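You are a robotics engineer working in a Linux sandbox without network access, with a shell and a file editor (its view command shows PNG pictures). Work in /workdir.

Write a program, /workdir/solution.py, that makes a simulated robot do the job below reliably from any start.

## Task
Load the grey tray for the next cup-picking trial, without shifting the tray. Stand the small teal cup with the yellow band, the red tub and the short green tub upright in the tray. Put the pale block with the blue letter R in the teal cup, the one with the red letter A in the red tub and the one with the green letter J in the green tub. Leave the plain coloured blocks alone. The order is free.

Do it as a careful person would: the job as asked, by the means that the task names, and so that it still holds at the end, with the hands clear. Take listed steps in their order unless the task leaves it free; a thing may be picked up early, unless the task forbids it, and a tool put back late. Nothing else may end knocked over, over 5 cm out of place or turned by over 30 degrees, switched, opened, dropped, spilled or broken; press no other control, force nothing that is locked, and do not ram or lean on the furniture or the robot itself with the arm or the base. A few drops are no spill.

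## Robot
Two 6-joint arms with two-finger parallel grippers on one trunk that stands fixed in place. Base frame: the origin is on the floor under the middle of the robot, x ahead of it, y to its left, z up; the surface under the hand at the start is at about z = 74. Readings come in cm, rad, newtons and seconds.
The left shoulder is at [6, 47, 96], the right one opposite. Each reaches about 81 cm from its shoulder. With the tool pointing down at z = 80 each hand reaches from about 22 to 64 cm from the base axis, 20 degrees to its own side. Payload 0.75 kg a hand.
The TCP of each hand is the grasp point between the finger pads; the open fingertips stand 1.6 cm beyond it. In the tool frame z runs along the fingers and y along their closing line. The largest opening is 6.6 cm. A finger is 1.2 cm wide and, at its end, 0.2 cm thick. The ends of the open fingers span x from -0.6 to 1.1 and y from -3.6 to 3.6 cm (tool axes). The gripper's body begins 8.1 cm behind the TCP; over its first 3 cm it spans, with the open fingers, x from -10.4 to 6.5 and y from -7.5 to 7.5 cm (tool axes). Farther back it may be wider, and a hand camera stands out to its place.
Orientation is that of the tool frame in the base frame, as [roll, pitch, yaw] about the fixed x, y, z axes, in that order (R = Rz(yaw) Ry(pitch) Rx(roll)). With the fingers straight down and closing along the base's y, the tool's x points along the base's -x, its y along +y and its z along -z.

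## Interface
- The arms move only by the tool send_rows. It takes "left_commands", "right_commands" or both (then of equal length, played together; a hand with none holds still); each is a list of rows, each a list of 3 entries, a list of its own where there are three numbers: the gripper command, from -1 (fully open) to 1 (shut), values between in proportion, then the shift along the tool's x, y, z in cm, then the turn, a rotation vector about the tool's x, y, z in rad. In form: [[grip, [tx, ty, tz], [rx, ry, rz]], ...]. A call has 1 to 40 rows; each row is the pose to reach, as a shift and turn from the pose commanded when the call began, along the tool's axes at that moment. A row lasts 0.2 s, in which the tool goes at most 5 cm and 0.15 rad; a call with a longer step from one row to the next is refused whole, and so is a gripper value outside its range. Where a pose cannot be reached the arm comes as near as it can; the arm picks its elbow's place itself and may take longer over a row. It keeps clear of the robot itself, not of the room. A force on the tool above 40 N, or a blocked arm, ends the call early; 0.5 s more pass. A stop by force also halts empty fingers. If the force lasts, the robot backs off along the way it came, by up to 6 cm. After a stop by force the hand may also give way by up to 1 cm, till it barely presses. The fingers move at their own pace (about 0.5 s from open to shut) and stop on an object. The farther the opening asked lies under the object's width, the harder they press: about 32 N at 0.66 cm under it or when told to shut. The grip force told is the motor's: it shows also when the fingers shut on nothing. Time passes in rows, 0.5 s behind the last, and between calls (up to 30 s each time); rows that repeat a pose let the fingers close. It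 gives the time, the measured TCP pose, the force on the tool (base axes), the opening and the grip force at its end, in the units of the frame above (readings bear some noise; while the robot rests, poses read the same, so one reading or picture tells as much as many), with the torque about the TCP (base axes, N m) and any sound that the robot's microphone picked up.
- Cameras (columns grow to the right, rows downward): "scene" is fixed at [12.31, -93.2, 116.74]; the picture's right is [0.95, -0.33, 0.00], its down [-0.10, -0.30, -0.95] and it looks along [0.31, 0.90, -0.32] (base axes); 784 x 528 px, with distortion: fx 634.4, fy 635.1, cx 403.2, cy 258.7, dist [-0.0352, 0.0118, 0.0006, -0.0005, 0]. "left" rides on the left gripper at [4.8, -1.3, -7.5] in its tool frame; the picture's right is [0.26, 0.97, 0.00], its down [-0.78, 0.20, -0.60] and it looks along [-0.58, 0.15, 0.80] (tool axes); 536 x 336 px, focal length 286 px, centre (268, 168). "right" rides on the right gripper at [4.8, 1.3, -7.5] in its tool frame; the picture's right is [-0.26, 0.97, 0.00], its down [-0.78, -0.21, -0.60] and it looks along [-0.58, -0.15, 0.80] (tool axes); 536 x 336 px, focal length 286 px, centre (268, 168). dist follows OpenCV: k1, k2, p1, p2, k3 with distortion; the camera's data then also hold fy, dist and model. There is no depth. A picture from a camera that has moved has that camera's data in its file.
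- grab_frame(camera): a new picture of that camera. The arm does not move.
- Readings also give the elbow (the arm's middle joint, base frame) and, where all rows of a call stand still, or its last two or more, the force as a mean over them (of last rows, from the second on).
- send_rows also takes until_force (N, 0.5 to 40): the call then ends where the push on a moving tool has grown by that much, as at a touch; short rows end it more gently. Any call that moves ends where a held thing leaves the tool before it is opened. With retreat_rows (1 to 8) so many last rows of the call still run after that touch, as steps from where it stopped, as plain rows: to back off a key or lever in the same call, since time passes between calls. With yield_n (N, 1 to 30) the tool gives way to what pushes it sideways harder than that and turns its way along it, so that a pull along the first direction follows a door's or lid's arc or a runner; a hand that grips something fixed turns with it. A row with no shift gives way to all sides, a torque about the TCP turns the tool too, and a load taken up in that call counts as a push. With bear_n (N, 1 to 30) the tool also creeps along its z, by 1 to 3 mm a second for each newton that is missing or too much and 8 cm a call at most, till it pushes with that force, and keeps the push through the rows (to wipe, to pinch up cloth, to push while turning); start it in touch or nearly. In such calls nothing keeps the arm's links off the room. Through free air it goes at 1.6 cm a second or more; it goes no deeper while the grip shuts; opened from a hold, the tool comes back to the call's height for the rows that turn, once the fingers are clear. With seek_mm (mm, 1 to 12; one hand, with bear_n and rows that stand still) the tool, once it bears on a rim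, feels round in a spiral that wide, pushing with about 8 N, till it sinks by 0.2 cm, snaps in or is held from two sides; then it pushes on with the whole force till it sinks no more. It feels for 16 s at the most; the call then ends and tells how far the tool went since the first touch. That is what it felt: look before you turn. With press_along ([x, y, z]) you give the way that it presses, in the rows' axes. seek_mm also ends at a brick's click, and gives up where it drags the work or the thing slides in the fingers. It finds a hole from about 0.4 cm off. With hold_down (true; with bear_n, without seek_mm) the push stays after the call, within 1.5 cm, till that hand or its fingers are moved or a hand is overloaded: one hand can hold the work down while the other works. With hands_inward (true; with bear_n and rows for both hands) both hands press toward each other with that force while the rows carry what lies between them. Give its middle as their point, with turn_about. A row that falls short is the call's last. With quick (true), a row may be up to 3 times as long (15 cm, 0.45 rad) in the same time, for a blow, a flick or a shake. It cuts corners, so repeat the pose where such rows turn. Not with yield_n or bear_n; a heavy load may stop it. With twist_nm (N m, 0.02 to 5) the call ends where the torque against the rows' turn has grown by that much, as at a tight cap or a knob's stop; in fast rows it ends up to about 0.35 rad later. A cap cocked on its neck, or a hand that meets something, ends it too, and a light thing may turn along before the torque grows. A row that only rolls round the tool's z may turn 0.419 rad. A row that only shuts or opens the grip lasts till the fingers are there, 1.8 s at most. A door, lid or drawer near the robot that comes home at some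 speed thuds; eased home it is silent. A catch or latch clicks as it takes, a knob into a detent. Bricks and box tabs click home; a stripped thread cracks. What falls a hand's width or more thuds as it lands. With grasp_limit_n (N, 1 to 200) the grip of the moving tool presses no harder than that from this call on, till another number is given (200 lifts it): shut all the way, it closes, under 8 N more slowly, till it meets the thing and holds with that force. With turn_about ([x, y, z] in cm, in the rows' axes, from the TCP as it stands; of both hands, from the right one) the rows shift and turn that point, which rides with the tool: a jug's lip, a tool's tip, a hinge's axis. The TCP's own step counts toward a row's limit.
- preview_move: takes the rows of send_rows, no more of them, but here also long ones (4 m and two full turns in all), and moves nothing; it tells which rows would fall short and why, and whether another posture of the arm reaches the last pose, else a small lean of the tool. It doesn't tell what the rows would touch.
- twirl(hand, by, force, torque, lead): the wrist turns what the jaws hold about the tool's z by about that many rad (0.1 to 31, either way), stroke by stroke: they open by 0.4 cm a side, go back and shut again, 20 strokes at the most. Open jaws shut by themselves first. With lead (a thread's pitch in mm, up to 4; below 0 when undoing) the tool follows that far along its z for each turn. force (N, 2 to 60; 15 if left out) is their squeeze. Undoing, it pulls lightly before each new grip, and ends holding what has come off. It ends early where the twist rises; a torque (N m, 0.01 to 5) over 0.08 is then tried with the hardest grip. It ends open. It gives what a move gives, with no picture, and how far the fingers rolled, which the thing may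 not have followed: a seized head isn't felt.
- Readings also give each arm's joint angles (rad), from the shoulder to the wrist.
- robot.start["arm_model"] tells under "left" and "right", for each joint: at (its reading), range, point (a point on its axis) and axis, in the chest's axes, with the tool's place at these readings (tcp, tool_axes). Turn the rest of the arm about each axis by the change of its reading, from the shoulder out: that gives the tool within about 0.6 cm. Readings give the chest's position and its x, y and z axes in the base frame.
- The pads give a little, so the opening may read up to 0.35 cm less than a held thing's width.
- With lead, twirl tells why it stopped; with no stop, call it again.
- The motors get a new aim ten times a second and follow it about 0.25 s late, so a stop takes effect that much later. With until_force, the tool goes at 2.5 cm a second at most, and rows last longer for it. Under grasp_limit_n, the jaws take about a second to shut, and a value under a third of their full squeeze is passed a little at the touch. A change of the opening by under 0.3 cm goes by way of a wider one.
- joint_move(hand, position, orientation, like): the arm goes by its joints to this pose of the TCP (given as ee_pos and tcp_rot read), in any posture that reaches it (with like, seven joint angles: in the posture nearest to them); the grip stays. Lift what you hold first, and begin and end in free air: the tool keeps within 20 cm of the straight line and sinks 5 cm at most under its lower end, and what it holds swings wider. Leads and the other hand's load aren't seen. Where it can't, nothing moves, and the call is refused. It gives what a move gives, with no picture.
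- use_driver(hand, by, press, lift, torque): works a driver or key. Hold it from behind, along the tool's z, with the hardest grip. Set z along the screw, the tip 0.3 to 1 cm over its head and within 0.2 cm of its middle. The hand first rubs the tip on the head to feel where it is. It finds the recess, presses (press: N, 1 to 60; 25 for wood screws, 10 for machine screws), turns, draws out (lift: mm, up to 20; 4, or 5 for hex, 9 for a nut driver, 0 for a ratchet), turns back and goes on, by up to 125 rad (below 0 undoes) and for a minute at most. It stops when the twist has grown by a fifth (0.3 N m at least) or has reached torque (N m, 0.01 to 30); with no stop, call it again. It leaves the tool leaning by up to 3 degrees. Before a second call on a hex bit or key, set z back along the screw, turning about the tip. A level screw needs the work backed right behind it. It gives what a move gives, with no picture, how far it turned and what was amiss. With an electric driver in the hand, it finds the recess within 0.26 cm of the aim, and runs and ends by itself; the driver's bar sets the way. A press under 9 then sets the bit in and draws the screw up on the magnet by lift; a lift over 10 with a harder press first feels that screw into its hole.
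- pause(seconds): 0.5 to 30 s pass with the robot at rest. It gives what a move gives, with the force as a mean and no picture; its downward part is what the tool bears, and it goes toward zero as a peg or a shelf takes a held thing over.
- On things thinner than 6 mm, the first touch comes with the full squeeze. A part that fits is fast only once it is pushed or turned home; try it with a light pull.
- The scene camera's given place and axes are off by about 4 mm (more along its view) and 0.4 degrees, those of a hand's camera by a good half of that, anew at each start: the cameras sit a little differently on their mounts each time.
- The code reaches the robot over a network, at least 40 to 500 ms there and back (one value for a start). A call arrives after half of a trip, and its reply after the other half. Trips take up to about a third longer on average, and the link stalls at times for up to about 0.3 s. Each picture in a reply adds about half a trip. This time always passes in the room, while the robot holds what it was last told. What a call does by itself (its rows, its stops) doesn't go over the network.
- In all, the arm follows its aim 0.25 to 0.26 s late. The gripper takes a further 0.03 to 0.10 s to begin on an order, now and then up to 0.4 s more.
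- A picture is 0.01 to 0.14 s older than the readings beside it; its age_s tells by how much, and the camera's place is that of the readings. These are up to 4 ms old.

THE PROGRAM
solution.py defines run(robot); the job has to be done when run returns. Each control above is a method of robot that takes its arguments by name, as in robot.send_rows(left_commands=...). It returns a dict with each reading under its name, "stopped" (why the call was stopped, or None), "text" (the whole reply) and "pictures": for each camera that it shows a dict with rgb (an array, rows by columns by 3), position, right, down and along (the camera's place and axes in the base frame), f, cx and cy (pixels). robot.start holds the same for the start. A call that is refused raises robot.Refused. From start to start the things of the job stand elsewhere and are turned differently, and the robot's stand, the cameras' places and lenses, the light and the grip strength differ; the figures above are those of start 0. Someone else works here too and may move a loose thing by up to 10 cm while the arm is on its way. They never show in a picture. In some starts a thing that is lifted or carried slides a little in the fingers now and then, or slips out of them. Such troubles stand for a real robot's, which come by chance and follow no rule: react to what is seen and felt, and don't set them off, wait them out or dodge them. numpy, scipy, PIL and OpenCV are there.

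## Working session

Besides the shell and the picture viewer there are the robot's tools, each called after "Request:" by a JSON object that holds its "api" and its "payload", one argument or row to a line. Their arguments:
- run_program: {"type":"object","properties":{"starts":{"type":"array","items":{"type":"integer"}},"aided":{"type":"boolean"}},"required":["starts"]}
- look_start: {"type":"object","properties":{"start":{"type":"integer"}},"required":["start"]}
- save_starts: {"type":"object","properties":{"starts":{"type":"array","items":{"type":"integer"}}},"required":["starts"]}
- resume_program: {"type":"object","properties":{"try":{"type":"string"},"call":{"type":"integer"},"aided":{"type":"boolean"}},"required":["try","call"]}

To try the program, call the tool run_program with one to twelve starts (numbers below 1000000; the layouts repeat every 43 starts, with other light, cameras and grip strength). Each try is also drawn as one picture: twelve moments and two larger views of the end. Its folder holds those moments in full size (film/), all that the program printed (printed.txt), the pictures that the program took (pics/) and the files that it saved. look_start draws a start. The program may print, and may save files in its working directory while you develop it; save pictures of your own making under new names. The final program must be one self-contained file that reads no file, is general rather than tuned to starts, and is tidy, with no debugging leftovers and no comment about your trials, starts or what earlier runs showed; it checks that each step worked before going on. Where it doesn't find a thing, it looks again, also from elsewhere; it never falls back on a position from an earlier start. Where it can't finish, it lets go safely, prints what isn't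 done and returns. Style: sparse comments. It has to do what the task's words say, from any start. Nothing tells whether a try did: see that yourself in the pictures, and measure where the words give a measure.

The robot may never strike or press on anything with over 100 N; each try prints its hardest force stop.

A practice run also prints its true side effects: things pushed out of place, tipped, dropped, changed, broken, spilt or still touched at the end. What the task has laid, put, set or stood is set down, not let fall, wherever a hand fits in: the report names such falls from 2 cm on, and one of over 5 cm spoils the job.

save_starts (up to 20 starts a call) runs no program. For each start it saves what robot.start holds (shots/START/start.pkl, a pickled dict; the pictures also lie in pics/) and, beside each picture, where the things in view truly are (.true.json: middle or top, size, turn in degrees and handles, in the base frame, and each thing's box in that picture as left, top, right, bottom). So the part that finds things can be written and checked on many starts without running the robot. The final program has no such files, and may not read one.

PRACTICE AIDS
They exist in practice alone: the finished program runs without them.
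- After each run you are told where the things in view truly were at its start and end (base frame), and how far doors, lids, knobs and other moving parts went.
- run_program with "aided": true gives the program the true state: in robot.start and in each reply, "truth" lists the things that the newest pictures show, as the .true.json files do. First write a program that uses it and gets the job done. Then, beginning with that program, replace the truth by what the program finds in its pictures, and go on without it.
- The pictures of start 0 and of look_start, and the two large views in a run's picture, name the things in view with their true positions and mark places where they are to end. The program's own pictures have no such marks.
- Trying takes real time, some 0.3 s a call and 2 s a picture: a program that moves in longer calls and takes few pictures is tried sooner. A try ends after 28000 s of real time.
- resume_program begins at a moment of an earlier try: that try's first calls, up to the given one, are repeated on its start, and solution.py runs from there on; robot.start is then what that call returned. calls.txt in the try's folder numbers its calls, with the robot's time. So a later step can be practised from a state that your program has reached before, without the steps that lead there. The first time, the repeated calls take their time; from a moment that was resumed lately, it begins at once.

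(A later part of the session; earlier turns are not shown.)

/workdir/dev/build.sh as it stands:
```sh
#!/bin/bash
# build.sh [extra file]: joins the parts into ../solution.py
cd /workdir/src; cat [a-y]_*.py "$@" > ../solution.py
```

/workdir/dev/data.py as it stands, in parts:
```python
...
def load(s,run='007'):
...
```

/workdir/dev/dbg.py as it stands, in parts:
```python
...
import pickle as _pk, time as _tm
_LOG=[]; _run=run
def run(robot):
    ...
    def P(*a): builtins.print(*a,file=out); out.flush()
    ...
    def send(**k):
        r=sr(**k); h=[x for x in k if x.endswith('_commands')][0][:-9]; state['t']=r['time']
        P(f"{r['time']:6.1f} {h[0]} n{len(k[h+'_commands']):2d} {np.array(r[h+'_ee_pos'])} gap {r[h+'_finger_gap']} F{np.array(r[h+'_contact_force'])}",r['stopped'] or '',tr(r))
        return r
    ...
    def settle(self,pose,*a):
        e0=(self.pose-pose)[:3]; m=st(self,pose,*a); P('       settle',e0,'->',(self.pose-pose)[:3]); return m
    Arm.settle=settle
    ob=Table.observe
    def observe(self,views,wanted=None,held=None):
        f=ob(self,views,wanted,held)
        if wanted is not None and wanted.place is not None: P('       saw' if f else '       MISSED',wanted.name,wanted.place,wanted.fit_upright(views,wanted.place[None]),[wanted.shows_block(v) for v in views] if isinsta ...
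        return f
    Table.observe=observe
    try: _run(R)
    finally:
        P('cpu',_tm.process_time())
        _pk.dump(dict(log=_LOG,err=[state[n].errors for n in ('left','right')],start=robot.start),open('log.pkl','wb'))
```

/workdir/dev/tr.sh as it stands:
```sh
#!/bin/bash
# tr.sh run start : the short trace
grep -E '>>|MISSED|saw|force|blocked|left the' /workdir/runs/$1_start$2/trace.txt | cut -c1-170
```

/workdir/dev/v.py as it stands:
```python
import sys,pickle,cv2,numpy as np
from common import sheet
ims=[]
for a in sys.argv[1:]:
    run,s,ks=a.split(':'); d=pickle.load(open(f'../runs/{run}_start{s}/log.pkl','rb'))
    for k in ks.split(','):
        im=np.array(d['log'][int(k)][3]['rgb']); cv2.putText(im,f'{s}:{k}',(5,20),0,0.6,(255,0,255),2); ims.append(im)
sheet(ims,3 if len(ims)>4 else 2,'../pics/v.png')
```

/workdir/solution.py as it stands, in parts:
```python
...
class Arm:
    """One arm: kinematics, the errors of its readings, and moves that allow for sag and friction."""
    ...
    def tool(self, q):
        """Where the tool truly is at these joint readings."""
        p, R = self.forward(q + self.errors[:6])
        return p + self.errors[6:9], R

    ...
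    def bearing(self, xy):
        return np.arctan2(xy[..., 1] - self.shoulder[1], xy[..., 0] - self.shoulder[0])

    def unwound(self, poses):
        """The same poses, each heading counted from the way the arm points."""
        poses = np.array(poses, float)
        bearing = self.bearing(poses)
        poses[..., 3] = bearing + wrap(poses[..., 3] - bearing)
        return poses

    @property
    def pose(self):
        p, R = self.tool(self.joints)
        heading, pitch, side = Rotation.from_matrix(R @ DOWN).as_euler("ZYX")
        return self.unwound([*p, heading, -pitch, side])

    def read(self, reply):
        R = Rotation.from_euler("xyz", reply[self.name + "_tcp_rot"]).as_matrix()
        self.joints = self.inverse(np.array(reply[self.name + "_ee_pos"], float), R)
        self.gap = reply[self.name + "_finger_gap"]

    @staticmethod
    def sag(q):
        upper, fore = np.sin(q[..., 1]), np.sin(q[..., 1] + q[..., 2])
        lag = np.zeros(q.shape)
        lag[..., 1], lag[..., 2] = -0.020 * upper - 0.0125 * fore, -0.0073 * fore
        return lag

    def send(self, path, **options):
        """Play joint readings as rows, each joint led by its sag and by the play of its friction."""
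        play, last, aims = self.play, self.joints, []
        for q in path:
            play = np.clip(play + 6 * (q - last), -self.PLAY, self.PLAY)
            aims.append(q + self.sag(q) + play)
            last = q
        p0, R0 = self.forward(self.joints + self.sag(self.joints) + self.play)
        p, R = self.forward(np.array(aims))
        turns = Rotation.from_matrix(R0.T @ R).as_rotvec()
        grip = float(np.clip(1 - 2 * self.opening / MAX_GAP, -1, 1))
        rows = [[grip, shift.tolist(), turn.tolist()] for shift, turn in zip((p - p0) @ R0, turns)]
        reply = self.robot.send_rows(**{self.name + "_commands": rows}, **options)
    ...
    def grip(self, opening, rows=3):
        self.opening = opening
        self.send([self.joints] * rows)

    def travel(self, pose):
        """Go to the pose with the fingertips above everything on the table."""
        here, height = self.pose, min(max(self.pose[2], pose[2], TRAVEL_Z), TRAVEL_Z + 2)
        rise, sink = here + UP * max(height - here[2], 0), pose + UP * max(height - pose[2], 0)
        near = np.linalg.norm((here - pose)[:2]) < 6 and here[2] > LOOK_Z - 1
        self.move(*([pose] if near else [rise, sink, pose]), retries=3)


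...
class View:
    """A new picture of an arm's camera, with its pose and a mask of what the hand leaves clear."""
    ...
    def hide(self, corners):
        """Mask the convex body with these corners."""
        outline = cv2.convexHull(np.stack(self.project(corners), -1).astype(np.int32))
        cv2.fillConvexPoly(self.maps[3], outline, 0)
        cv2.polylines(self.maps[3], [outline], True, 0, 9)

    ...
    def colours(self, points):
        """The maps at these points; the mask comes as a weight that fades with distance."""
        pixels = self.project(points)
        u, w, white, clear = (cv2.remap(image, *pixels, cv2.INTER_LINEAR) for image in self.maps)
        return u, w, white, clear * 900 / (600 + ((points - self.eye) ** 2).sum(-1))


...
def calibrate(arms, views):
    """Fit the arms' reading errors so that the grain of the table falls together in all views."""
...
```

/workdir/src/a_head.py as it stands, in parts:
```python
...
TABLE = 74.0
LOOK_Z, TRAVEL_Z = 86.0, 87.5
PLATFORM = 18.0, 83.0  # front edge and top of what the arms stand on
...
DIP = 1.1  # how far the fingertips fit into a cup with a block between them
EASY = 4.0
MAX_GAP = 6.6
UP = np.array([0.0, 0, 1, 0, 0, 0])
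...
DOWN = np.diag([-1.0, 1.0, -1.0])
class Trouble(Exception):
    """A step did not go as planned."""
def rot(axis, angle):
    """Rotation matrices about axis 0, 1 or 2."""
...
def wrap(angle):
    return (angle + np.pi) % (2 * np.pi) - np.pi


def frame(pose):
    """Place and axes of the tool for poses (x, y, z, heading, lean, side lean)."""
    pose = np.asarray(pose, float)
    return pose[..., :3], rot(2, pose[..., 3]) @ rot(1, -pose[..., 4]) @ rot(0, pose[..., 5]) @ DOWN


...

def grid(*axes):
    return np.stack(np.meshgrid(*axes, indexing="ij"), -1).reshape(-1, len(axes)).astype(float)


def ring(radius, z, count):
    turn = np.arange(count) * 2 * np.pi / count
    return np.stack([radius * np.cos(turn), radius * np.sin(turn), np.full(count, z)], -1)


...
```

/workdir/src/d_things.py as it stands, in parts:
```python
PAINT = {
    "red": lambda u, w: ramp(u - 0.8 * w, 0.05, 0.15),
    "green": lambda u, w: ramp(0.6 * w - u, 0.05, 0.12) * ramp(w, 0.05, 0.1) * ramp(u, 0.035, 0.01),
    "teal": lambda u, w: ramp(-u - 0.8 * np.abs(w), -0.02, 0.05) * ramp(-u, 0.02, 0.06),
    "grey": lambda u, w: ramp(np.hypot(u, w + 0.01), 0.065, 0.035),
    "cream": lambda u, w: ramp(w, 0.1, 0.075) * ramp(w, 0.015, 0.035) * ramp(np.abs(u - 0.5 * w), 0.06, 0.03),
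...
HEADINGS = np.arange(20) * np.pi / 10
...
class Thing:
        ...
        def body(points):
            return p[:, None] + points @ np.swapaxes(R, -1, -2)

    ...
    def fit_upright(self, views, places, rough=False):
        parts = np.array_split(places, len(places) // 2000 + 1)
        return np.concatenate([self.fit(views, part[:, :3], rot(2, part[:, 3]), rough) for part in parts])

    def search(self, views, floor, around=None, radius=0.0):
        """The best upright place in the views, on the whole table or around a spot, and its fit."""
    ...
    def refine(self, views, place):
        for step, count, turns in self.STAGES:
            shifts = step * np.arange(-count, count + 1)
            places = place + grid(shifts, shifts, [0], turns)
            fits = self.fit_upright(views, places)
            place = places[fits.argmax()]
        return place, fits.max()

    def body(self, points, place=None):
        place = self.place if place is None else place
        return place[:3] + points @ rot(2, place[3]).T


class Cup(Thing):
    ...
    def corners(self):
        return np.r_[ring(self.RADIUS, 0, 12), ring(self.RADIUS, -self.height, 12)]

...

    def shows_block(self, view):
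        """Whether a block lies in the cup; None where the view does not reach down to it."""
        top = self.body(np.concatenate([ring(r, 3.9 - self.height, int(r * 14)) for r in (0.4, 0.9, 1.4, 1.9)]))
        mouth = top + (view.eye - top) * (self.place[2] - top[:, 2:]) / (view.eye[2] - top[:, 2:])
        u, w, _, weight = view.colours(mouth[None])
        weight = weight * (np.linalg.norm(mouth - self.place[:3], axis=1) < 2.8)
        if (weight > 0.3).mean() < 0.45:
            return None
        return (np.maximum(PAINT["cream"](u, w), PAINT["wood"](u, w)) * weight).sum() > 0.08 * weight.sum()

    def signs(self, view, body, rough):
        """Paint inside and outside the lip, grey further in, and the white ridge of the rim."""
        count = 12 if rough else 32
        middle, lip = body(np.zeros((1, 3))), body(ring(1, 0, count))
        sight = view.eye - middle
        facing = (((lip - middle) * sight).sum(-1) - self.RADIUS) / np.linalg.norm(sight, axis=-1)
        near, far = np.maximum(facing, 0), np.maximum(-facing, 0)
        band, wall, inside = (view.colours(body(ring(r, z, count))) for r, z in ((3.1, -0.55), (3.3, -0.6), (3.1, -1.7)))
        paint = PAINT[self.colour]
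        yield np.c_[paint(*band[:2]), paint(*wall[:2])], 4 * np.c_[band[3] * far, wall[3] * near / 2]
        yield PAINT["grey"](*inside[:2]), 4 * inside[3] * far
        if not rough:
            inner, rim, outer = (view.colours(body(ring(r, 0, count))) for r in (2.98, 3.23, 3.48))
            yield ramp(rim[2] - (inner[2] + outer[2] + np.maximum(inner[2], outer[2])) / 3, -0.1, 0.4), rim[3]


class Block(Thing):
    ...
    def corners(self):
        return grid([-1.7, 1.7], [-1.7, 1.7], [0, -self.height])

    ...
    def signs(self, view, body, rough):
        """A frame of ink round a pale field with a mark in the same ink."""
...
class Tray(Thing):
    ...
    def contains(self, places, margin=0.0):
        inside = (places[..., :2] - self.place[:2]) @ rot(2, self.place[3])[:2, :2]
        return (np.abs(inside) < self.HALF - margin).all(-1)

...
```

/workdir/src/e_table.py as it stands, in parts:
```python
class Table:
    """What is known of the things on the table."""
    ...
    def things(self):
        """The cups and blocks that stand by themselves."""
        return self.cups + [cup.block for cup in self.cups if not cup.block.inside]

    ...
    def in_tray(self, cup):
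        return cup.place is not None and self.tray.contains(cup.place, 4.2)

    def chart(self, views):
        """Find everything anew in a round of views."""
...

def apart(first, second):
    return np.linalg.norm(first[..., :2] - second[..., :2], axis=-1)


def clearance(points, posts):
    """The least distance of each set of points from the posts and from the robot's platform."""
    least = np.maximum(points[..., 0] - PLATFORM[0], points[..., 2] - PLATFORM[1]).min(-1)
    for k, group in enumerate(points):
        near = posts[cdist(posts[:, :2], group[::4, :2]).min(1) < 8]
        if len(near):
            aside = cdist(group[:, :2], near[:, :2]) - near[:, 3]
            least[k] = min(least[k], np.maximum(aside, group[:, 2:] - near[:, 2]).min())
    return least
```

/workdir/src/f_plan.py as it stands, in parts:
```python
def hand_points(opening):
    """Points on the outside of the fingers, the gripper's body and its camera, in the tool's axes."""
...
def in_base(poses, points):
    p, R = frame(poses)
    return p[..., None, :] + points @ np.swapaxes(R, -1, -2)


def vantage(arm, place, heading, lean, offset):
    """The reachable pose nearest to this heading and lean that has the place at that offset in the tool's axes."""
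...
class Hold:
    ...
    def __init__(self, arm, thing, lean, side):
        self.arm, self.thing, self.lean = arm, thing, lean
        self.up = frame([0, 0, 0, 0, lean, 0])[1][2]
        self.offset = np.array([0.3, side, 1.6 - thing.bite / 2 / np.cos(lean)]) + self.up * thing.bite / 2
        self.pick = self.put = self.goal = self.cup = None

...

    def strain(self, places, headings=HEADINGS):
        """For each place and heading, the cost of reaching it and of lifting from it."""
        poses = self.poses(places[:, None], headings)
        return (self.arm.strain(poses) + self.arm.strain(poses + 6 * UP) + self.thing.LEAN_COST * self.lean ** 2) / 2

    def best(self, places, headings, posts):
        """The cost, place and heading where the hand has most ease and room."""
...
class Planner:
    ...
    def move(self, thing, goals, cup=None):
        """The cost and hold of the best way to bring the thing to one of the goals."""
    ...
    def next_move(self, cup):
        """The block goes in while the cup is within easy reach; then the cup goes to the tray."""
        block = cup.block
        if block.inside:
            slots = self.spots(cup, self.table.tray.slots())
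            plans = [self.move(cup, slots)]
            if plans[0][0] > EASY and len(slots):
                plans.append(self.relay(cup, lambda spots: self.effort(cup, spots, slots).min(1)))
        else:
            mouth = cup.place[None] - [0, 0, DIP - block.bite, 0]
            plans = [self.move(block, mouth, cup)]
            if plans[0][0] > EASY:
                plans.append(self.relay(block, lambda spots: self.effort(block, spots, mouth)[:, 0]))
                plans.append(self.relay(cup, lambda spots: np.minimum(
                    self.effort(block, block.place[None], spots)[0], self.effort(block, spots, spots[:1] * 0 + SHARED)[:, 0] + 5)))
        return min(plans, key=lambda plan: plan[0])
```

```bash
cd /workdir; python - <<'E'
s=open('src/d_things.py').read()
old=s[s.index('        """Whether a block lies in the cup'):s.index('    def signs(self, view, body, rough):\n        """Paint inside')]
new='''        """Whether a block lies in the cup, which is plain grey inside; None where the view does not tell."""
        top = self.body(np.concatenate([ring(r, 3.9 - self.height, int(r * 14)) for r in (0.4, 0.9, 1.4, 1.9)]))
        mouth = top + (view.eye - top) * (self.place[2] - top[:, 2:]) / (view.eye[2] - top[:, 2:])
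        u, w, _, weight = view.colours(mouth[None])
        seen = (weight > 0.3) & (apart(mouth, self.place) < 2.7)
        if seen.mean() < 0.45:
            return None
        mottled = np.hypot(u[seen].std(), w[seen].std()) > 0.013
        pale = np.maximum(PAINT["cream"](u, w), PAINT["wood"](u, w))[seen].mean() > 0.012
        return bool(pale) if pale == mottled and (pale or seen.mean() > 0.6) else None

'''
s=s.replace(old,new)
open('src/d_things.py','w').write(s)

s=open('src/e_table.py').read()
old=s[s.index('    def observe(self'):s.index('def apart(')]
new='''    def observe(self, view, wanted=None, held=None):
        """Take in what the view shows. Returns whether the wanted thing was seen."""
        found = False
        for thing in self.things():
            if thing is held:
                continue
            place, fit = thing.search([view], self.floor, thing.place, 12)
            if thing is wanted:
                found = fit > thing.SURE
                thing.place = place if found else thing.place
            elif fit > 1.8 * thing.SURE and (thing.place is None or apart(place, thing.place) > 2):
                thing.place = place
            if thing is wanted and thing in self.cups and fit > 0.45 and held is None:
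                filled = thing.shows_block(view)
                if filled == (not thing.block.inside):
                    thing.block.inside, thing.block.place = filled, None
        return found


'''
s=s.replace(old,new)
i=s.index('def apart('); j=s.index('def clearance(')
ap=s[i:j]; s=s[:i]+s[j:]
open('src/e_table.py','w').write(s)
s=open('src/a_head.py').read()
s=s.replace("def grid(",ap+"def grid(")
open('src/a_head.py','w').write(s)

s=open('src/f_plan.py').read()
s=s.replace('''        self.up = frame([0, 0, 0, 0, lean, 0])[1][2]
        self.offset = np.array([0.3, side, 1.6 - thing.bite / 2 / np.cos(lean)]) + self.up * thing.bite / 2
''','''        up = frame([0, 0, 0, 0, lean, 0])[1][2]
        self.offset = np.array([0.3, side, 1.6 - thing.bite / 2 / np.cos(lean)]) + up * thing.bite / 2
''')
s=s.replace('''    def strain(self, places, headings=HEADINGS):
        """For each place''','''    @property
    def place(self):
        """Where the held thing is now."""
        pose = self.arm.pose
        return np.r_[in_base(pose, self.offset[None])[0], pose[3]]

    def gauge(self, view):
        """Find how the thing has slid and swung between the pads. Returns the fit."""
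        p, R = frame(self.arm.pose)
        state = np.r_[self.offset[::2], self.lean]
        for step, count in ((0.16, 7), (0.05, 3)):
            ticks = np.arange(-count, count + 1) * step
            states = state + grid(ticks, ticks, ticks * 0.5)
            offsets = np.insert(states[:, :2], 1, self.offset[1], axis=1)
            fits = self.thing.fit([view], p + offsets @ R.T, R @ DOWN @ rot(1, states[:, 2]))
            state = states[fits.argmax()]
        print("   gauge", self.thing.name, state - np.r_[self.offset[::2], self.lean], fits.max())
        if fits.max() > self.thing.SURE:
            self.offset[::2], self.lean = state[:2], state[2]
        return fits.max()

    def strain(self, places, headings=HEADINGS):
        """For each place''')
open('src/f_plan.py','w').write(s)
E
cat > src/g_job.py <<'E'


SURVEY = {
    "left": [(25, 5, 104, -0.3, -0.2, -0.2), (29, 21, 105, -0.3, -0.4, 0), (36, 26, 96, 0.4, -0.2, 0.2),
             (39, 12, 101, -0.5, -0.2, -0.2), (45, 13, 94, -0.6, 0.1, 0), (39, 6, 99, -2.4, -0.3, 0.2),
             (35, 26, 101, -1.8, -0.3, 0.1)],
    "right": [(30, -42, 105, 0.1, -0.4, 0.1), (47, -35, 101, -0.3, -0.3, 0), (37, -29, 95, -0.5, -0.2, 0),
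              (31, -17, 105, 0.3, -0.4, 0.2), (51, -28, 96, 0.8, 0, -0.1), (45, -18, 101, 2.4, -0.3, -0.1),
              (25, -46, 103, 1.5, -0.3, 0)],
}
CLOSE, STEEP, WIDE, HIGH = np.array([[-3.0, 0, 8.5], [-0.5, 0, 9.5], [-8, 0, 20], [-12, 0, 25]])


class Job:
    def __init__(self, robot):
        self.robot = robot
        self.arms = [Arm(robot, "left"), Arm(robot, "right")]
        self.table = Table()
        self.planner = Planner(self.arms, self.table)
        self.hold = None
        self.charted = False

    def park(self, arm):
        home = np.array([28, 44 * arm.side, 104, 0, 0, 0], float)
        if np.linalg.norm((arm.pose - home)[:3]) > 3:
            arm.travel(home)

    def use(self, arm):
        self.park(self.arms[arm is self.arms[0]])

    def tour(self, arm, jitter=0.0):
        """Views of one arm's side of the table."""
        self.use(arm)
        arm.opening = MAX_GAP
        for pose in SURVEY[arm.name]:
            arm.travel(pose + jitter * np.array([0, arm.side, -1, 0.15, 0.02, 0]))
            yield View(arm)

    def survey(self, jitter):
        views = [view for arm in self.arms for view in self.tour(arm, jitter)]
        if not all(arm.errors.any() for arm in self.arms):
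            ties = calibrate(self.arms, views)
            print("   ties", ties)
        self.table.chart(views)
        self.charted = True

    def view(self, arm):
        """A view with what the hand holds gauged and then masked out."""
        view, hold = View(arm), self.hold
        if hold:
            hold.gauge(view)
            p, R = frame(arm.pose)
            view.hide(hold.place[:3] + hold.thing.corners() @ (R @ DOWN @ rot(1, hold.lean)).T)
        return view

    def look(self, arm, wanted):
        return self.table.observe(self.view(arm), wanted, self.hold and self.hold.thing)

    def face(self, arm, place, heading, lean, offset):
        pose = vantage(arm, place, heading, lean, offset)
        if pose is not None:
            self.use(arm)
            arm.opening = MAX_GAP
            arm.travel(pose)
        return pose is not None

    def look_from(self, arm, thing, heading, lean, offset):
        return self.face(arm, thing.place, heading, lean, offset) and self.look(arm, thing)

    def nearer(self, place):
        return min(self.arms, key=lambda arm: apart(place, arm.shoulder))

    def find_again(self, thing, arm=None):
        """Look for a thing from above its last place, from several sides."""
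        first, second = arm or self.nearer(thing.place), self.nearer(thing.place)
        for arm, turn in ((first, 0), (second, 1.0), (second, -1.0)):
            if self.look_from(arm, thing, arm.bearing(thing.place) + turn, -0.15, WIDE):
                return True
        thing.place = None
        return False

    def check_tray(self, arm):
        """Make sure that the tray and the cups in it stand where they were."""
        tray = self.table.tray
        for turn in (0, 0.8):
            if self.face(arm, tray.place, arm.bearing(tray.place) + turn * arm.side, -0.15, HIGH):
                view = View(arm)
                place, fit = tray.search([view], lambda places: TABLE, tray.place, 12.5)
                print("   tray check", place - tray.place, fit)
                self.table.observe(view)
                if fit > tray.SURE and apart(place, tray.place) < 1.5 and abs(np.sin(place[3] - tray.place[3])) < 0.1:
                    return
        self.charted = False
        raise Trouble("the tray is not where it was")

    def pick(self, hold):
        arm, thing, planned = hold.arm, hold.thing, hold.thing.place
        seen = self.look_from(arm, thing, hold.pick, hold.lean, CLOSE)
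        for rise, speed in ((thing.bite + 1.5, 2.5), (0, 1.0)):
            if not seen:
                self.find_again(thing, arm)
            if not seen or apart(thing.place, planned) > 1.2:
                raise Trouble(f"the {thing.name} is not where it was")
            headings = thing.headings(thing.place)
            pose = hold.poses(thing.place, headings[np.abs(wrap(headings - hold.pick)).argmin()])
            arm.opening = thing.OPENING
            arm.move(pose + rise * UP, speed=speed, retries=int(rise > 0))
            if rise:
                seen = self.look(arm, thing)
        if arm.settle(pose, 0.2) > 0.6:
            raise Trouble(f"the hand does not get down to the {thing.name}")
        arm.grip(0, 2)
        if not thing.GAPS[0] < arm.gap < thing.GAPS[1]:
            arm.grip(thing.OPENING)
            raise Trouble(f"the fingers missed the {thing.name}")
        p, R = frame(arm.pose)
        hold.offset[::2] = ((thing.place[:3] - p) @ R)[::2]
        self.hold = hold

    def carry(self, goal, heading, hover):
        """Take the held thing to above the goal, as low as what stands on the way allows."""
        hold, posts = self.hold, self.table.posts(self.hold.thing)
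        arm, thing, start = hold.arm, hold.thing, hold.place
        way = goal[:2] - start[:2]
        t = np.linspace(0, 1, int(np.linalg.norm(way)) + 4)
        headings = start[3] + t * (arm.unwound(hold.poses(goal, heading))[3] - start[3])
        routes = []
        for bow in (0, 4, -4, 8, -8):
            xy = start[:2] + t[:, None] * way + bow * np.sin(np.pi * t)[:, None] * [-way[1], way[0]] / (np.linalg.norm(way) + 1)
            xy[1:-1, 0] = np.maximum(xy[1:-1, 0], PLATFORM[0] + 5.5)
            over = cdist(xy, posts[:, :2]) - posts[:, 3] < thing.RADIUS + 1.5
            z = np.maximum((over * posts[:, 2]).max(1), TABLE + 3.5) + thing.height + 1.5
            hand = in_base(hold.poses(np.c_[xy, z], headings), hand_points(arm.gap))
            z += np.maximum(1.2 - clearance(hand, posts), 0) * 2.5
            z[-1] = max(z[-1], goal[2] + hover)
            z = (z - 0.8 * cdist(xy, xy)).max(1)
            poses = hold.poses(np.c_[xy, z], headings)
            routes.append((z.mean() + 0.15 * abs(bow) + np.minimum(arm.strain(poses), 30).mean(), poses))
        poses = min(routes, key=lambda route: route[0])[1]
        arm.move(poses[0], speed=1.5, retries=1)
        self.check_hold()
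        arm.settle(poses[0], 0.6, 1)
        arm.move(*poses[1:], speed=2.5, retries=2)
        self.check_hold()

    def check_hold(self):
        if self.hold.arm.gap < self.hold.thing.GAPS[0]:
            raise Trouble(f"the {self.hold.thing.name} slipped out")

    def withdraw(self):
        hold, self.hold = self.hold, None
        hold.arm.move(hold.arm.pose + (hold.thing.bite + 2.5) * UP, speed=1.2, retries=1)

    def set_down(self, goal, heading):
        """Stand the held thing on the goal."""
        hold, arm = self.hold, self.hold.arm
        self.carry(goal, heading, 3.0)
        self.look(arm, None)
        pose = hold.poses(goal, heading)
        arm.move(pose + 1.5 * UP, speed=1.5)
        arm.move(pose - 0.1 * UP, speed=0.5)
        arm.settle(pose - 0.1 * UP, 0.25, 2)
        hold.thing.place = np.r_[goal[:3], heading]
        arm.grip(arm.gap + 1.6)
        self.withdraw()
        if not self.look_from(arm, hold.thing, heading, max(hold.lean - 0.15, 0), CLOSE):
            self.find_again(hold.thing, arm)

    def aim(self, hold):
        """Bring the block next to its cup's mouth, where it does not hide the rim, and locate the cup from there."""
        arm, block, cup = hold.arm, hold.thing, hold.cup
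        for _ in range(3):
            planned = cup.place
            cost, _, hold.put = hold.best(cup.mouth()[None], HEADINGS, self.table.posts(block, cup))
            if cost > 3 * EASY or abs(hold.lean) > 0.45:
                break
            self.carry(cup.mouth() - rot(2, hold.put)[:, 1].tolist().__mul__(1) @ np.eye(3, 4) * 4 * arm.side, hold.put, block.height + 2)
            if not self.look(arm, cup):
                break
            if apart(cup.place, planned) < 1.5:
                return hold.poses(cup.mouth(), hold.put)
        raise Trouble(f"the {block.name} could not be brought over the {cup.name}")

    def drop_in(self, hold):
        """Lower the held block into its cup as far as the fingers fit, and let go."""
        arm, block, cup = hold.arm, hold.thing, hold.cup
        pose = self.aim(hold)
        arm.move(pose + (block.height + 1.6) * UP, speed=1.5, retries=1)
        arm.settle(pose + (block.height + 1.6) * UP)
        arm.move(pose, speed=0.8)
        if arm.settle(pose, 0.2, 2) > 0.6:
            raise Trouble(f"the {block.name} does not go in")
        self.check_hold()
        place, fit = cup.refine([self.view(arm)], cup.place)
        print("   cup check", place - cup.place, fit, arm.gap)
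        if fit < 0.15:
            raise Trouble(f"the {cup.name} is not where it was")
        # The fingers narrow again before they rise, or they could lift the cup from within.
        arm.grip(arm.gap + 0.45)
        arm.grip(2.4)
        if arm.gap > block.GAPS[0]:
            arm.grip(0)
            raise Trouble(f"the {block.name} did not drop")
        block.inside = True
        self.withdraw()
        if not self.look_from(arm, cup, hold.put, -0.15, STEEP):
            self.find_again(cup, arm)

    def recover(self):
        """After trouble: put back what is still held, raise the hand, and see where the things are."""
        hold = self.hold
        if hold and hold.arm.gap >= hold.thing.GAPS[0]:
            self.set_down(hold.thing.place, hold.pick)
        elif hold:
            hold.thing.place = np.r_[hold.place[:2], hold.thing.place[2:]]
        lost, self.hold = self.hold, None
        for arm in self.arms:
            if arm.pose[2] < LOOK_Z - 1:
                arm.move(arm.pose + (LOOK_Z - arm.pose[2]) * UP, speed=1.5, retries=1)
        for thing in (lost and lost.thing, hold and hold.cup):
            if thing and thing.place is not None:
                self.find_again(thing, hold.arm)

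    def unfinished(self):
        return [cup for cup in self.table.cups if not (self.table.in_tray(cup) and cup.block.inside)]

    def step(self):
        plans = []
        for cup in self.unfinished():
            if cup.place is not None and (cup.block.inside or cup.block.place is not None):
                plans.append(self.planner.next_move(cup))
                if plans[-1][0] < EASY:
                    break
        cost, hold = min(plans, key=lambda plan: plan[0], default=(np.inf, None))
        if not np.isfinite(cost):
            self.charted = False
            raise Trouble("nothing that is left to do is in sight and in reach")
        print("plan", hold.thing.name, hold.arm.name, round(cost, 2), hold.lean, hold.offset[1], hold.goal, hold.pick, hold.put)
        if self.table.tray.contains(hold.goal) and not hold.cup:
            self.check_tray(hold.arm)
        self.pick(hold)
        if hold.cup:
            self.drop_in(hold)
        else:
            self.set_down(hold.goal, hold.put)

    def inspect(self):
        """A last look at the tray and into each cup."""
        self.check_tray(self.nearer(self.table.tray.place))
        for cup in self.table.cups:
            arm = self.nearer(cup.place)
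            if not self.look_from(arm, cup, arm.bearing(cup.place), -0.15, STEEP):
                self.find_again(cup)

    def work(self):
        surveys = 0
        for _ in range(30):
            try:
                self.recover()
                if not self.charted:
                    if surveys == 4:
                        return
                    surveys += 1
                    self.survey(surveys - 1)
                if self.unfinished():
                    self.step()
                else:
                    self.inspect()
                    if not self.unfinished():
                        return
            except (Trouble, self.robot.Refused) as trouble:
                print("Trying again:", trouble)

    def finish(self):
        for action in (self.recover, lambda: self.park(self.arms[0]), lambda: self.park(self.arms[1])):
            try:
                action()
            except (Trouble, self.robot.Refused) as trouble:
                print("While clearing the hands:", trouble)
        for cup in self.unfinished():
            if not self.table.in_tray(cup):
                print(f"Not done: the {cup.name} does not stand in the tray.")
            if not cup.block.inside:
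                print(f"Not done: the {cup.block.name} is not in the {cup.name}.")
        if not self.unfinished():
            print("Done: the three cups stand in the tray, each with its block.")


def run(robot):
    job = Job(robot)
    job.work()
    job.finish()
E
python - <<'E'
s=open('/workdir/src/g_job.py').read()
s=s.replace("""            self.carry(cup.mouth() - rot(2, hold.put)[:, 1].tolist().__mul__(1) @ np.eye(3, 4) * 4 * arm.side, hold.put, block.height + 2)
""","""            self.carry(cup.mouth()[:3] - 4 * arm.side * rot(2, hold.put)[:, 1], hold.put, block.height + 2)
""")
open('/workdir/src/g_job.py','w').write(s)
s=open('/workdir/src/d_things.py').read()
s=s.replace("""    def shows_block(""",'''    def mouth(self):
        """The place of the block as the fingers let go of it."""
        return self.place - [0, 0, DIP - self.block.bite, 0]

    def shows_block(''')
open('/workdir/src/d_things.py','w').write(s)
s=open('/workdir/src/f_plan.py').read()
s=s.replace("mouth = cup.place[None] - [0, 0, DIP - block.bite, 0]","mouth = cup.mouth()[None]")
open('/workdir/src/f_plan.py','w').write(s)
s=open('/workdir/src/e_table.py').read()
s=s.replace("return cup.place is not None and self.tray.contains(cup.place, 4.2)","return cup.place is not None and bool(self.tray.contains(cup.place, 4.2))")
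open('/workdir/src/e_table.py','w').write(s)

s=open('/workdir/dev/dbg.py').read()
old=s[s.index("    def observe(self"):s.index("    Table.observe=observe")]
s=s.replace(old,'''    def observe(self,view,wanted=None,held=None):
        b={t:t.place for t in self.things()}
        f=ob(self,view,wanted,held)
        for t in b:
            if t is not wanted and t.place is not b[t]: P('       saw by the way',t.name,b[t],t.place)
        if wanted is not None and wanted.place is not None: P('       saw' if f else '       MISSED',wanted.name,wanted.place,wanted.fit_upright([view],wanted.place[None]),wanted.shows_block(view) if isinstance(wanted,Cup) else '')
        return f
''')
s=s.replace("""state['t']=r['time']
""","""state['t']=r['time']; _CALLS.append((h,{x:y for x,y in r.items() if x!='pictures'}))
""").replace("_LOG=[];","_LOG=[]; _CALLS=[];").replace("dict(log=_LOG,","dict(log=_LOG,calls=_CALLS,")
open('/workdir/dev/dbg.py','w').write(s)
E
cd dev; ./build.sh ../dev/dbg.py; cd ..; python -c "
import solution as S, numpy as np
R=S.frame([0,0,0,0.7,0.3,0])[1]; print(np.round(R@S.DOWN@S.rot(1,0.3),3))"
```

```text
[[ 0.765 -0.644 -0.   ]
 [ 0.644  0.765  0.   ]
 [-0.     0.     1.   ]]
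```

Request:
{"api": "run_program", "payload": {
  "starts": [11,14],
  "aided": true
}}

```text
start 11: the program ran to its end; ended at 258 s after 162 calls; force stops 0; side effects: none; picture: runs/013_start11/film.png
truly, at the start (base frame, cm): green bean tub middle [38.6, -24.5, 76.8], turned 127.0 degrees; grey tray top [57.0, -11.0, 74.3], turned -90.0 degrees; letter block middle [38.5, -9.8, 75.7], turned 44.0 degrees; small cup middle [56.0, -40.5, 78.0], turned 48.0 degrees; letter block middle [26.3, -18.7, 75.7], turned -60.0 degrees; red tomato tub middle [43.6, 12.0, 78.0], turned 1.0 degrees; letter block middle [35.3, 10.9, 75.7], turned -165.0 degrees; grey tray middle [57.0, -11.0, 75.7], turned -90.0 degrees
truly, at the end (base frame, cm): green bean tub middle [62.4, -19.3, 77.2], turned -159.0 degrees; letter block middle [62.5, -19.5, 76.6], turned 100.0 degrees; small cup middle [51.6, -19.4, 78.4], turned 66.0 degrees; red tomato tub middle [54.2, -5.7, 78.4], turned -54.0 degrees
truly, parts that move: microphone mute button slides from 0 (shut) to 2 (open) mm: -0 at the start, -0 to -0 on the way, -0 at the end; speaker volume up button slides from 0 (shut) to 2 (open) mm: -0 at the start, -0 to -0 on the way, -0 at the end; speaker play button slides from 0 (shut) to 2 (open) mm: -0 at the start, -0 to -0 on the way, -0 at the end; speaker volume down button slides from 0 (shut) to 2 (open) mm: -0 at the start, -0 to -0 on the way, -0 at the end; speaker power button slides from 0 (shut) to 2 (open) mm: -0 at the start, -0 to -0 on the way, -0 at the end
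Done: the three cups stand in the tray, each with its block.

start 14: the program ran to its end; ended at 336 s after 168 calls; force stops 0; side effects: none; picture: runs/013_start14/film.png
truly, at the start (base frame, cm): green bean tub middle [40.2, -32.4, 76.8], turned -102.0 degrees; grey tray top [56.6, -3.5, 74.3], turned 177.0 degrees; letter block middle [37.9, -14.9, 75.7], turned -177.0 degrees; small cup middle [65.0, -38.7, 78.0], turned -37.0 degrees; letter block middle [30.1, -15.4, 75.7], turned 108.0 degrees; red tomato tub middle [45.9, 24.4, 78.0], turned -119.0 degrees; letter block middle [27.4, 3.4, 75.7], turned -157.0 degrees; grey tray middle [56.6, -3.5, 75.7], turned 177.0 degrees
truly, at the end (base frame, cm): green bean tub middle [56.6, -9.0, 77.2], turned -123.0 degrees; grey tray top [56.6, -3.5, 74.3], turned 177.0 degrees; letter block middle [56.4, -8.8, 76.6], turned 177.0 degrees; small cup middle [47.3, -8.8, 78.4], turned 15.0 degrees; red tomato tub middle [48.2, 2.6, 78.4], turned -153.0 degrees; letter block middle [47.8, 2.9, 76.6], turned -167.0 degrees; green wooden block middle [57.0, 35.0, 76.0], turned -59.0 degrees
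truly, parts that move: microphone mute button slides from 0 (shut) to 2 (open) mm: -0 at the start, -0 to -0 on the way, -0 at the end; yellow pole clamp slides from -547 (shut) to 514 (open) mm: -0 at the start, -0 to -0 on the way, -0 at the end
Trying again: the block A is not where it was
Done: the three cups stand in the tray, each with its block.
```

```bash
cd /workdir; dev/tr.sh 013 11 | grep -v 'saw'; dev/tr.sh 013 14 | grep -v 'saw [^b]'; grep -h 'saw.*\(cup\|tub\)' runs/013_start14/trace.txt | cut -c1-100 | head -30
```

```text
>>    ties [388 382 218 512 265 419 431 250 240 332 434 125 470 450]
>> plan block A left 0.02 0 0.0 [43.7  12.23 82.2   0.  ] 4.976454830783555 5.654866776461628
>>    gauge block A [0.1  0.21 0.  ] 0.6571281006587472
>>    gauge block A [-0.16  0.06 -0.  ] 0.6995847658531007
>>    cup check [ 0.   -0.04  0.    0.  ] 0.582986773899663 3.3
>> plan red tub left 0.99 0.5 3.2 [51.57 -2.18 82.4   0.  ] 5.969026041820607 5.026548245743669
>>    tray check [0.  0.2 0.  0. ] 0.6191389834145773
>>    gauge red tub [-1.17  0.1   0.32] 0.5171073623793597
>> plan block R right 0.02 0 0.0 [ 56.44 -40.14  82.2    0.  ] 0.5235987755982988 0.3141592653589793
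>>    gauge block R [-0.05  0.05  0.  ] 0.7745626081571315
>>    gauge block R [-0.05  0.05  0.  ] 0.7740622751918306
>>    cup check [ 0.03 -0.06  0.    0.  ] 0.55525906775878 3.3
>> plan teal cup right 0.0 0 -3.2 [ 51.83 -19.18  82.4    0.  ] 0.3141592653589793 0.6283185307179586
>>    tray check [ 0.   -0.2   0.   -0.01] 0.6526601402450789
>>    gauge teal cup [ 0.    0.11 -0.03] 0.7355355554769835
>> plan block J right 0.0 0 0.0 [ 38.93 -24.24  79.7    0.  ] 0.7831317007977318 0.6283185307179586
>>    gauge block J [ 0.05  0.11 -0.03] 0.7973316915385359
>>    gauge block J [-0.05  0.05 -0.06] 0.7948136068413463
>>    cup check [0.   0.04 0.   0.  ] 0.4584434081126518 3.3
>> plan green tub right 0.69 0.35 -3.2 [ 62.83 -19.02  79.9    0.  ] 0.0 1.2566370614359172
>>    tray check [-0.2 -0.2  0.   0. ] 0.6548698869248651
>>    gauge green tub [-0.06  0.15 -0.01] 0.7670793899958476
>>    tray check [ 0.  -0.2  0.   0. ] 0.6215673929892206
>> Done: the three cups stand in the tray, each with its block.
>>    ties [413 317  42 403 199 421 368 283 242 284 482 172 450 378]
>> plan block A left 0.0 0 0.0 [45.69 24.81 82.2   0.  ] 5.146454830783556 5.654866776461628
       saw block A [27.49  3.63 77.4   0.41] [0.69] 
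       saw block A [28.49 -3.32 77.4   0.38] [0.78] 
>> Trying again: the block A is not where it was
>> plan block A left 0.09 0 0.0 [45.69 24.81 82.2   0.  ] 5.096454830783555 5.654866776461628
       saw block A [28.56 -3.27 77.4   0.38] [0.71] 
       saw block A [28.56 -3.22 77.4   0.38] [0.76] 
>>    gauge block A [-0.21  0.31 -0.11] 0.7450181424172204
>>    gauge block A [0.   0.   0.02] 0.740316894255615
>>    cup check [-0.03 -0.07  0.    0.  ] 0.710203276253099 3.29
>> plan red tub left 0.17 0.2 3.2 [48.49  3.02 82.4   0.  ] 5.654866776461628 5.026548245743669
>>    tray check [0. 0. 0. 0.] 0.5791559666994384
>>    gauge red tub [-0.05  0.16 -0.01] 0.7380556425828951
>> plan block R right 0.98 0.15 0.0 [ 65.4  -38.17  82.2    0.  ] 0.3340658503988659 0.0
       saw block R [ 30.27 -15.18  77.4    0.33] [0.75] 
       saw block R [ 30.27 -15.15  77.4    0.33] [0.8] 
>>    gauge block R [0.05 0.32 0.  ] 0.6472914912517964
>>    gauge block R [-0.05  0.05  0.  ] 0.6337140679890244
>>    cup check [-0.02 -0.1   0.    0.  ] 0.4812974054030129 3.29
>> plan teal cup right 0.11 0.2 3.2 [47.94 -7.97 82.4   0.  ] 5.969026041820607 0.6283185307179586
>>    tray check [-0.2  -0.2   0.    3.12] 0.6287852216184285
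>>    gauge teal cup [-0.16 -0.05 -0.14] 0.6752581334535913
>> plan block J right 0.05 0 0.0 [ 40.5  -32.08  79.7    0.  ] 0.065 0.3141592653589793
       saw block J [ 38.09 -14.59  77.4    0.07] [0.73] 
       saw block J [ 38.04 -14.54  77.4    0.07] [0.74] 
>>    gauge block J [-0.11  0.75  0.  ] 0.7676335674729297
>>    gauge block J [-0.11  0.22 -0.03] 0.7689709037732959
>>    cup check [ 0.06 -0.1   0.    0.  ] 0.3127608392924881 3.29
>> plan green tub right 0.95 0.5 3.2 [56.43 -8.39 79.9   0.  ] 1.2566370614359172 0.9424777960769379
>>    tray check [-0.2  -0.2   0.    3.12] 0.6160889590091915
>>    gauge green tub [0.   0.43 0.08] 0.5485637219541307
>>    tray check [-0.2  -0.2   0.    3.12] 0.6271534993529653
>> Done: the three cups stand in the tray, each with its block.
       saw red tub [45.72 24.84 82.1   0.  ] [0.81] True
       saw red tub [45.62 24.94 82.1   0.  ] [0.72] True
       saw red tub [45.62 24.9  82.1   0.  ] [0.87] True
       saw red tub [45.59 24.9  82.1   0.  ] [0.86] True
       saw red tub [48.23  2.92 82.4   0.  ] [0.84] True
       saw teal cup [ 65.4 -38.1  82.1   0. ] [0.82] False
       saw teal cup [ 65.36 -38.1   82.1    0.  ] [0.8] True
       saw teal cup [ 65.36 -38.1   82.1    0.  ] [0.79] True
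       saw teal cup [ 65.42 -38.06  82.1    0.  ] [0.79] True
       saw teal cup [47.49 -8.39 82.4   0.  ] [0.77] True
       saw green tub [ 40.5  -32.12  79.6    0.  ] [0.81] False
       saw green tub [ 40.57 -32.02  79.6    0.  ] [0.76] True
       saw green tub [ 40.51 -31.95  79.6    0.  ] [0.85] True
       saw green tub [ 40.54 -31.94  79.6    0.  ] [0.68] True
       saw green tub [56.84 -8.32 79.9   0.  ] [0.77] True
       saw red tub [48.26  2.98 82.4   0.  ] [0.85] True
       saw teal cup [47.49 -8.36 82.4   0.  ] [0.82] True
       saw green tub [56.84 -8.38 79.9   0.  ] [0.83] True
```

```bash
cd /workdir/dev; cat > inhand.py <<'E'
import sys; sys.path.insert(0,'..')
import pickle,numpy as np
from solution import *
np.set_printoptions(precision=2,suppress=True,linewidth=220)
class Rb: pass
def series(run,s):
    d=pickle.load(open(f'../runs/{run}_start{s}/log.pkl','rb')); rb=Rb(); rb.start=d['start']
    arms={n:Arm(rb,n) for n in('left','right')}
    for n,e in zip(arms,d['err']): arms[n].errors=e
    out=[]; cur=None
    for h,r in d['calls']:
        a=arms[h]; a.read(r); p,R=a.tool(a.joints)
        kind='block' if 2.9<a.gap<3.45 and r[h+'_finger_force']>5 else 'cup' if 0.08<a.gap<1.3 else None
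        if not kind: cur=None; continue
        c=[t for t in r.get('truth') or [] if 'centre' in t and (t['name']=='letter block' if kind=='block' else 'tub' in t['name'] or 'cup' in t['name'])]
        if not c: continue
        t=min(c,key=lambda t:np.linalg.norm(t['centre']-p))
        if cur is None: cur=[]; out.append((t['name'],cur))
        cur.append((r['time'],*((t['centre']-p)@R),t.get('tilt',0),a.gap,t['centre'][2]))
    return [(n,np.array(c)) for n,c in out]
if __name__=='__main__':
  for s in sys.argv[2:]:
    for n,c in series(sys.argv[1],s):
        dr=c[:,1:4]-c[min(0,len(c)-1),1:4]
        print(s,n[:9],f't{c[0,0]:.0f}','dz',dr[:,2].round(1),'dx max',abs(dr[:,0]).max().round(1),'tilt',c[:,4].max())
E
python inhand.py 013 11 14; grep -A22 'plan red' ../runs/013_start11/trace.txt | tail -14 | cut -c1-200
```

```text
11 letter bl t83 dz [0.  0.5 0.5 0.5 0.4 0.4] dx max 0.2 tilt 2.0
11 red tomat t112 dz [ 0.  -0.   0.2  0.2  0.2  0.1  0.1] dx max 0.4 tilt 24.0
11 letter bl t141 dz [ 0.  -0.1 -0.1 -0.1 -0.1 -0.1] dx max 0.2 tilt 1.0
11 small cup t174 dz [ 0.  -0.   0.   0.1 -0. ] dx max 0.1 tilt 2.0
11 letter bl t197 dz [ 0. -0. -0.  0.  0.  0.  0. -0.] dx max 0.1 tilt 2.0
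11 green bea t228 dz [ 0.   0.  -0.  -0.  -0.1 -0.1] dx max 0.3 tilt 1.0
14 letter bl t96 dz [ 0.   0.   0.1  0.  -0.  -0.1 -0. ] dx max 0.3 tilt 6.0
14 red tomat t135 dz [0.  0.  0.1 0.  0. ] dx max 0.0 tilt 1.0
14 letter bl t168 dz [0.  0.  0.4 0.4 0.3 0.4 0.3 0.4] dx max 0.2 tilt 2.0
14 small cup t212 dz [ 0. -0.  0.  0.  0. -0. -0. -0.] dx max 0.2 tilt 7.0
14 letter bl t250 dz [0.  0.9 0.8 0.9 0.8 0.9 0.9 0.9] dx max 0.2 tilt 1.0
14 green bea t289 dz [ 0.   0.1  0.1  0.1  0.1 -0. ] dx max 0.1 tilt 5.0
       saw red tub [43.67 12.27 82.1   0.  ] [0.86] None
 108.7 l n 7 [42.45  8.67 81.49] gap 3.0 F[-2.4  3.3  5.2]  
 109.6 l n 2 [42.49  8.69 81.51] gap 3.0 F[-0.5 -0.1 -6.2]  
 110.6 l n 2 [42.57  8.61 81.62] gap 3.0 F[-2.8  3.4 -6.7]  
       settle [-0.04  0.09 -0.27] -> [ 0.09  0.04 -0.14]
 111.7 l n 2 [42.66  8.54 81.71] gap 0.4 F[ 0.8 -3.2  0.7]  red tomat [43.9, 12.0, 78.5] y-1.0 t7 | letter bl [43.9, 12.0, 76.6] y-128.0 t7
 113.7 l n 7 [42.77  8.65 86.28] gap 0.4 F[-1.2  1.3 -9.6]  red tomat [43.9, 12.1, 83.1] y-1.0 t7 | letter bl [43.9, 12.1, 81.2] y-128.0 t7
       settle [ 0.07  0.08 -0.44] -> [ 0.07  0.08 -0.44]
 116.6 l n12 [48.42 -3.97 87.81] gap 0.4 F[-23.4  22.7  -1.3]  red tomat [51.8, -2.9, 84.7] y-56.0 t8 | letter bl [51.8, -3.0, 82.9] y177.0 t8
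       picture 22 
>>    gauge red tub [-1.17  0.1   0.32] 0.5171073623793597
 118.9 l n 7 [48.1  -3.41 82.21] gap 0.4 F[ 12.1 -11.8   0.6]  red tomat [51.8, -3.2, 79.3] y-55.0 t20 | letter bl [51.9, -3.8, 77.6] y180.0 t20
 120.7 l n 6 [48.22 -3.47 82.19] gap 0.4 F[ 2.3 -3.1 12.1]  red tomat [51.9, -3.4, 79.4] y-55.0 t22 | letter bl [52.1, -4.0, 77.6] y-180.0 t22
 121.6 l n 2 [48.19 -3.55 82.11] gap 0.4 F[ 4.3 -4.6 15. ]  
```

```bash
cd /workdir/dev; grep -A34 'plan red' ../runs/013_start11/trace.txt | tail -12 | cut -c1-200; python v.py 013:11:20,21,22,23
```

```text
 122.7 l n 2 [47.95 -3.59 81.99] gap 0.42 F[ 1.  -2.6 19.2]  red tomat [51.8, -3.5, 79.4] y-57.0 t24 | letter bl [51.8, -3.8, 77.5] y179.0 t24
       settle [ 0.23 -0.25  1.12] -> [-0.03 -0.37  0.91]
 124.0 l n 3 [47.48 -2.56 78.79] gap 2.02 F[ 3.7 -3.4  5. ]  red tomat [50.7, -2.4, 79.3] y-96.0 t59 | letter bl [52.0, -3.2, 78.0] y178.0 t59
 126.0 l n 7 [46.78 -1.67 79.58] gap 2.02 F[ 3.3 -5.1 -9.2]  red tomat [50.5, -1.3, 79.3] y-84.0 t57 | letter bl [51.5, -2.2, 77.9] y-180.0 t57
 128.2 l n 8 [48.9   4.72 87.29] gap 6.6 F[ 16.9 -13.9  -6.1]  red tomat [54.2, -5.7, 78.4] y-54.0 t0 | letter bl [54.1, -5.0, 76.6] y-175.0 t0
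       picture 23 
       saw red tub [54.55 -5.6  82.4   0.  ] [0.65] None
>> plan block R right 0.02 0 0.0 [ 56.44 -40.14  82.2    0.  ] 0.5235987755982988 0.3141592653589793
 132.3 l n17 [ 27.91  44.21 104.27] gap 6.6 F[ 3.7 -1.8 -7.7]  
 135.5 r n13 [ 23.92 -20.36  85.87] gap 6.6 F[1.3 2.3 5.8]  
       picture 24 
       saw block R [ 26.59 -18.5   77.4    0.52] [0.75] 
```

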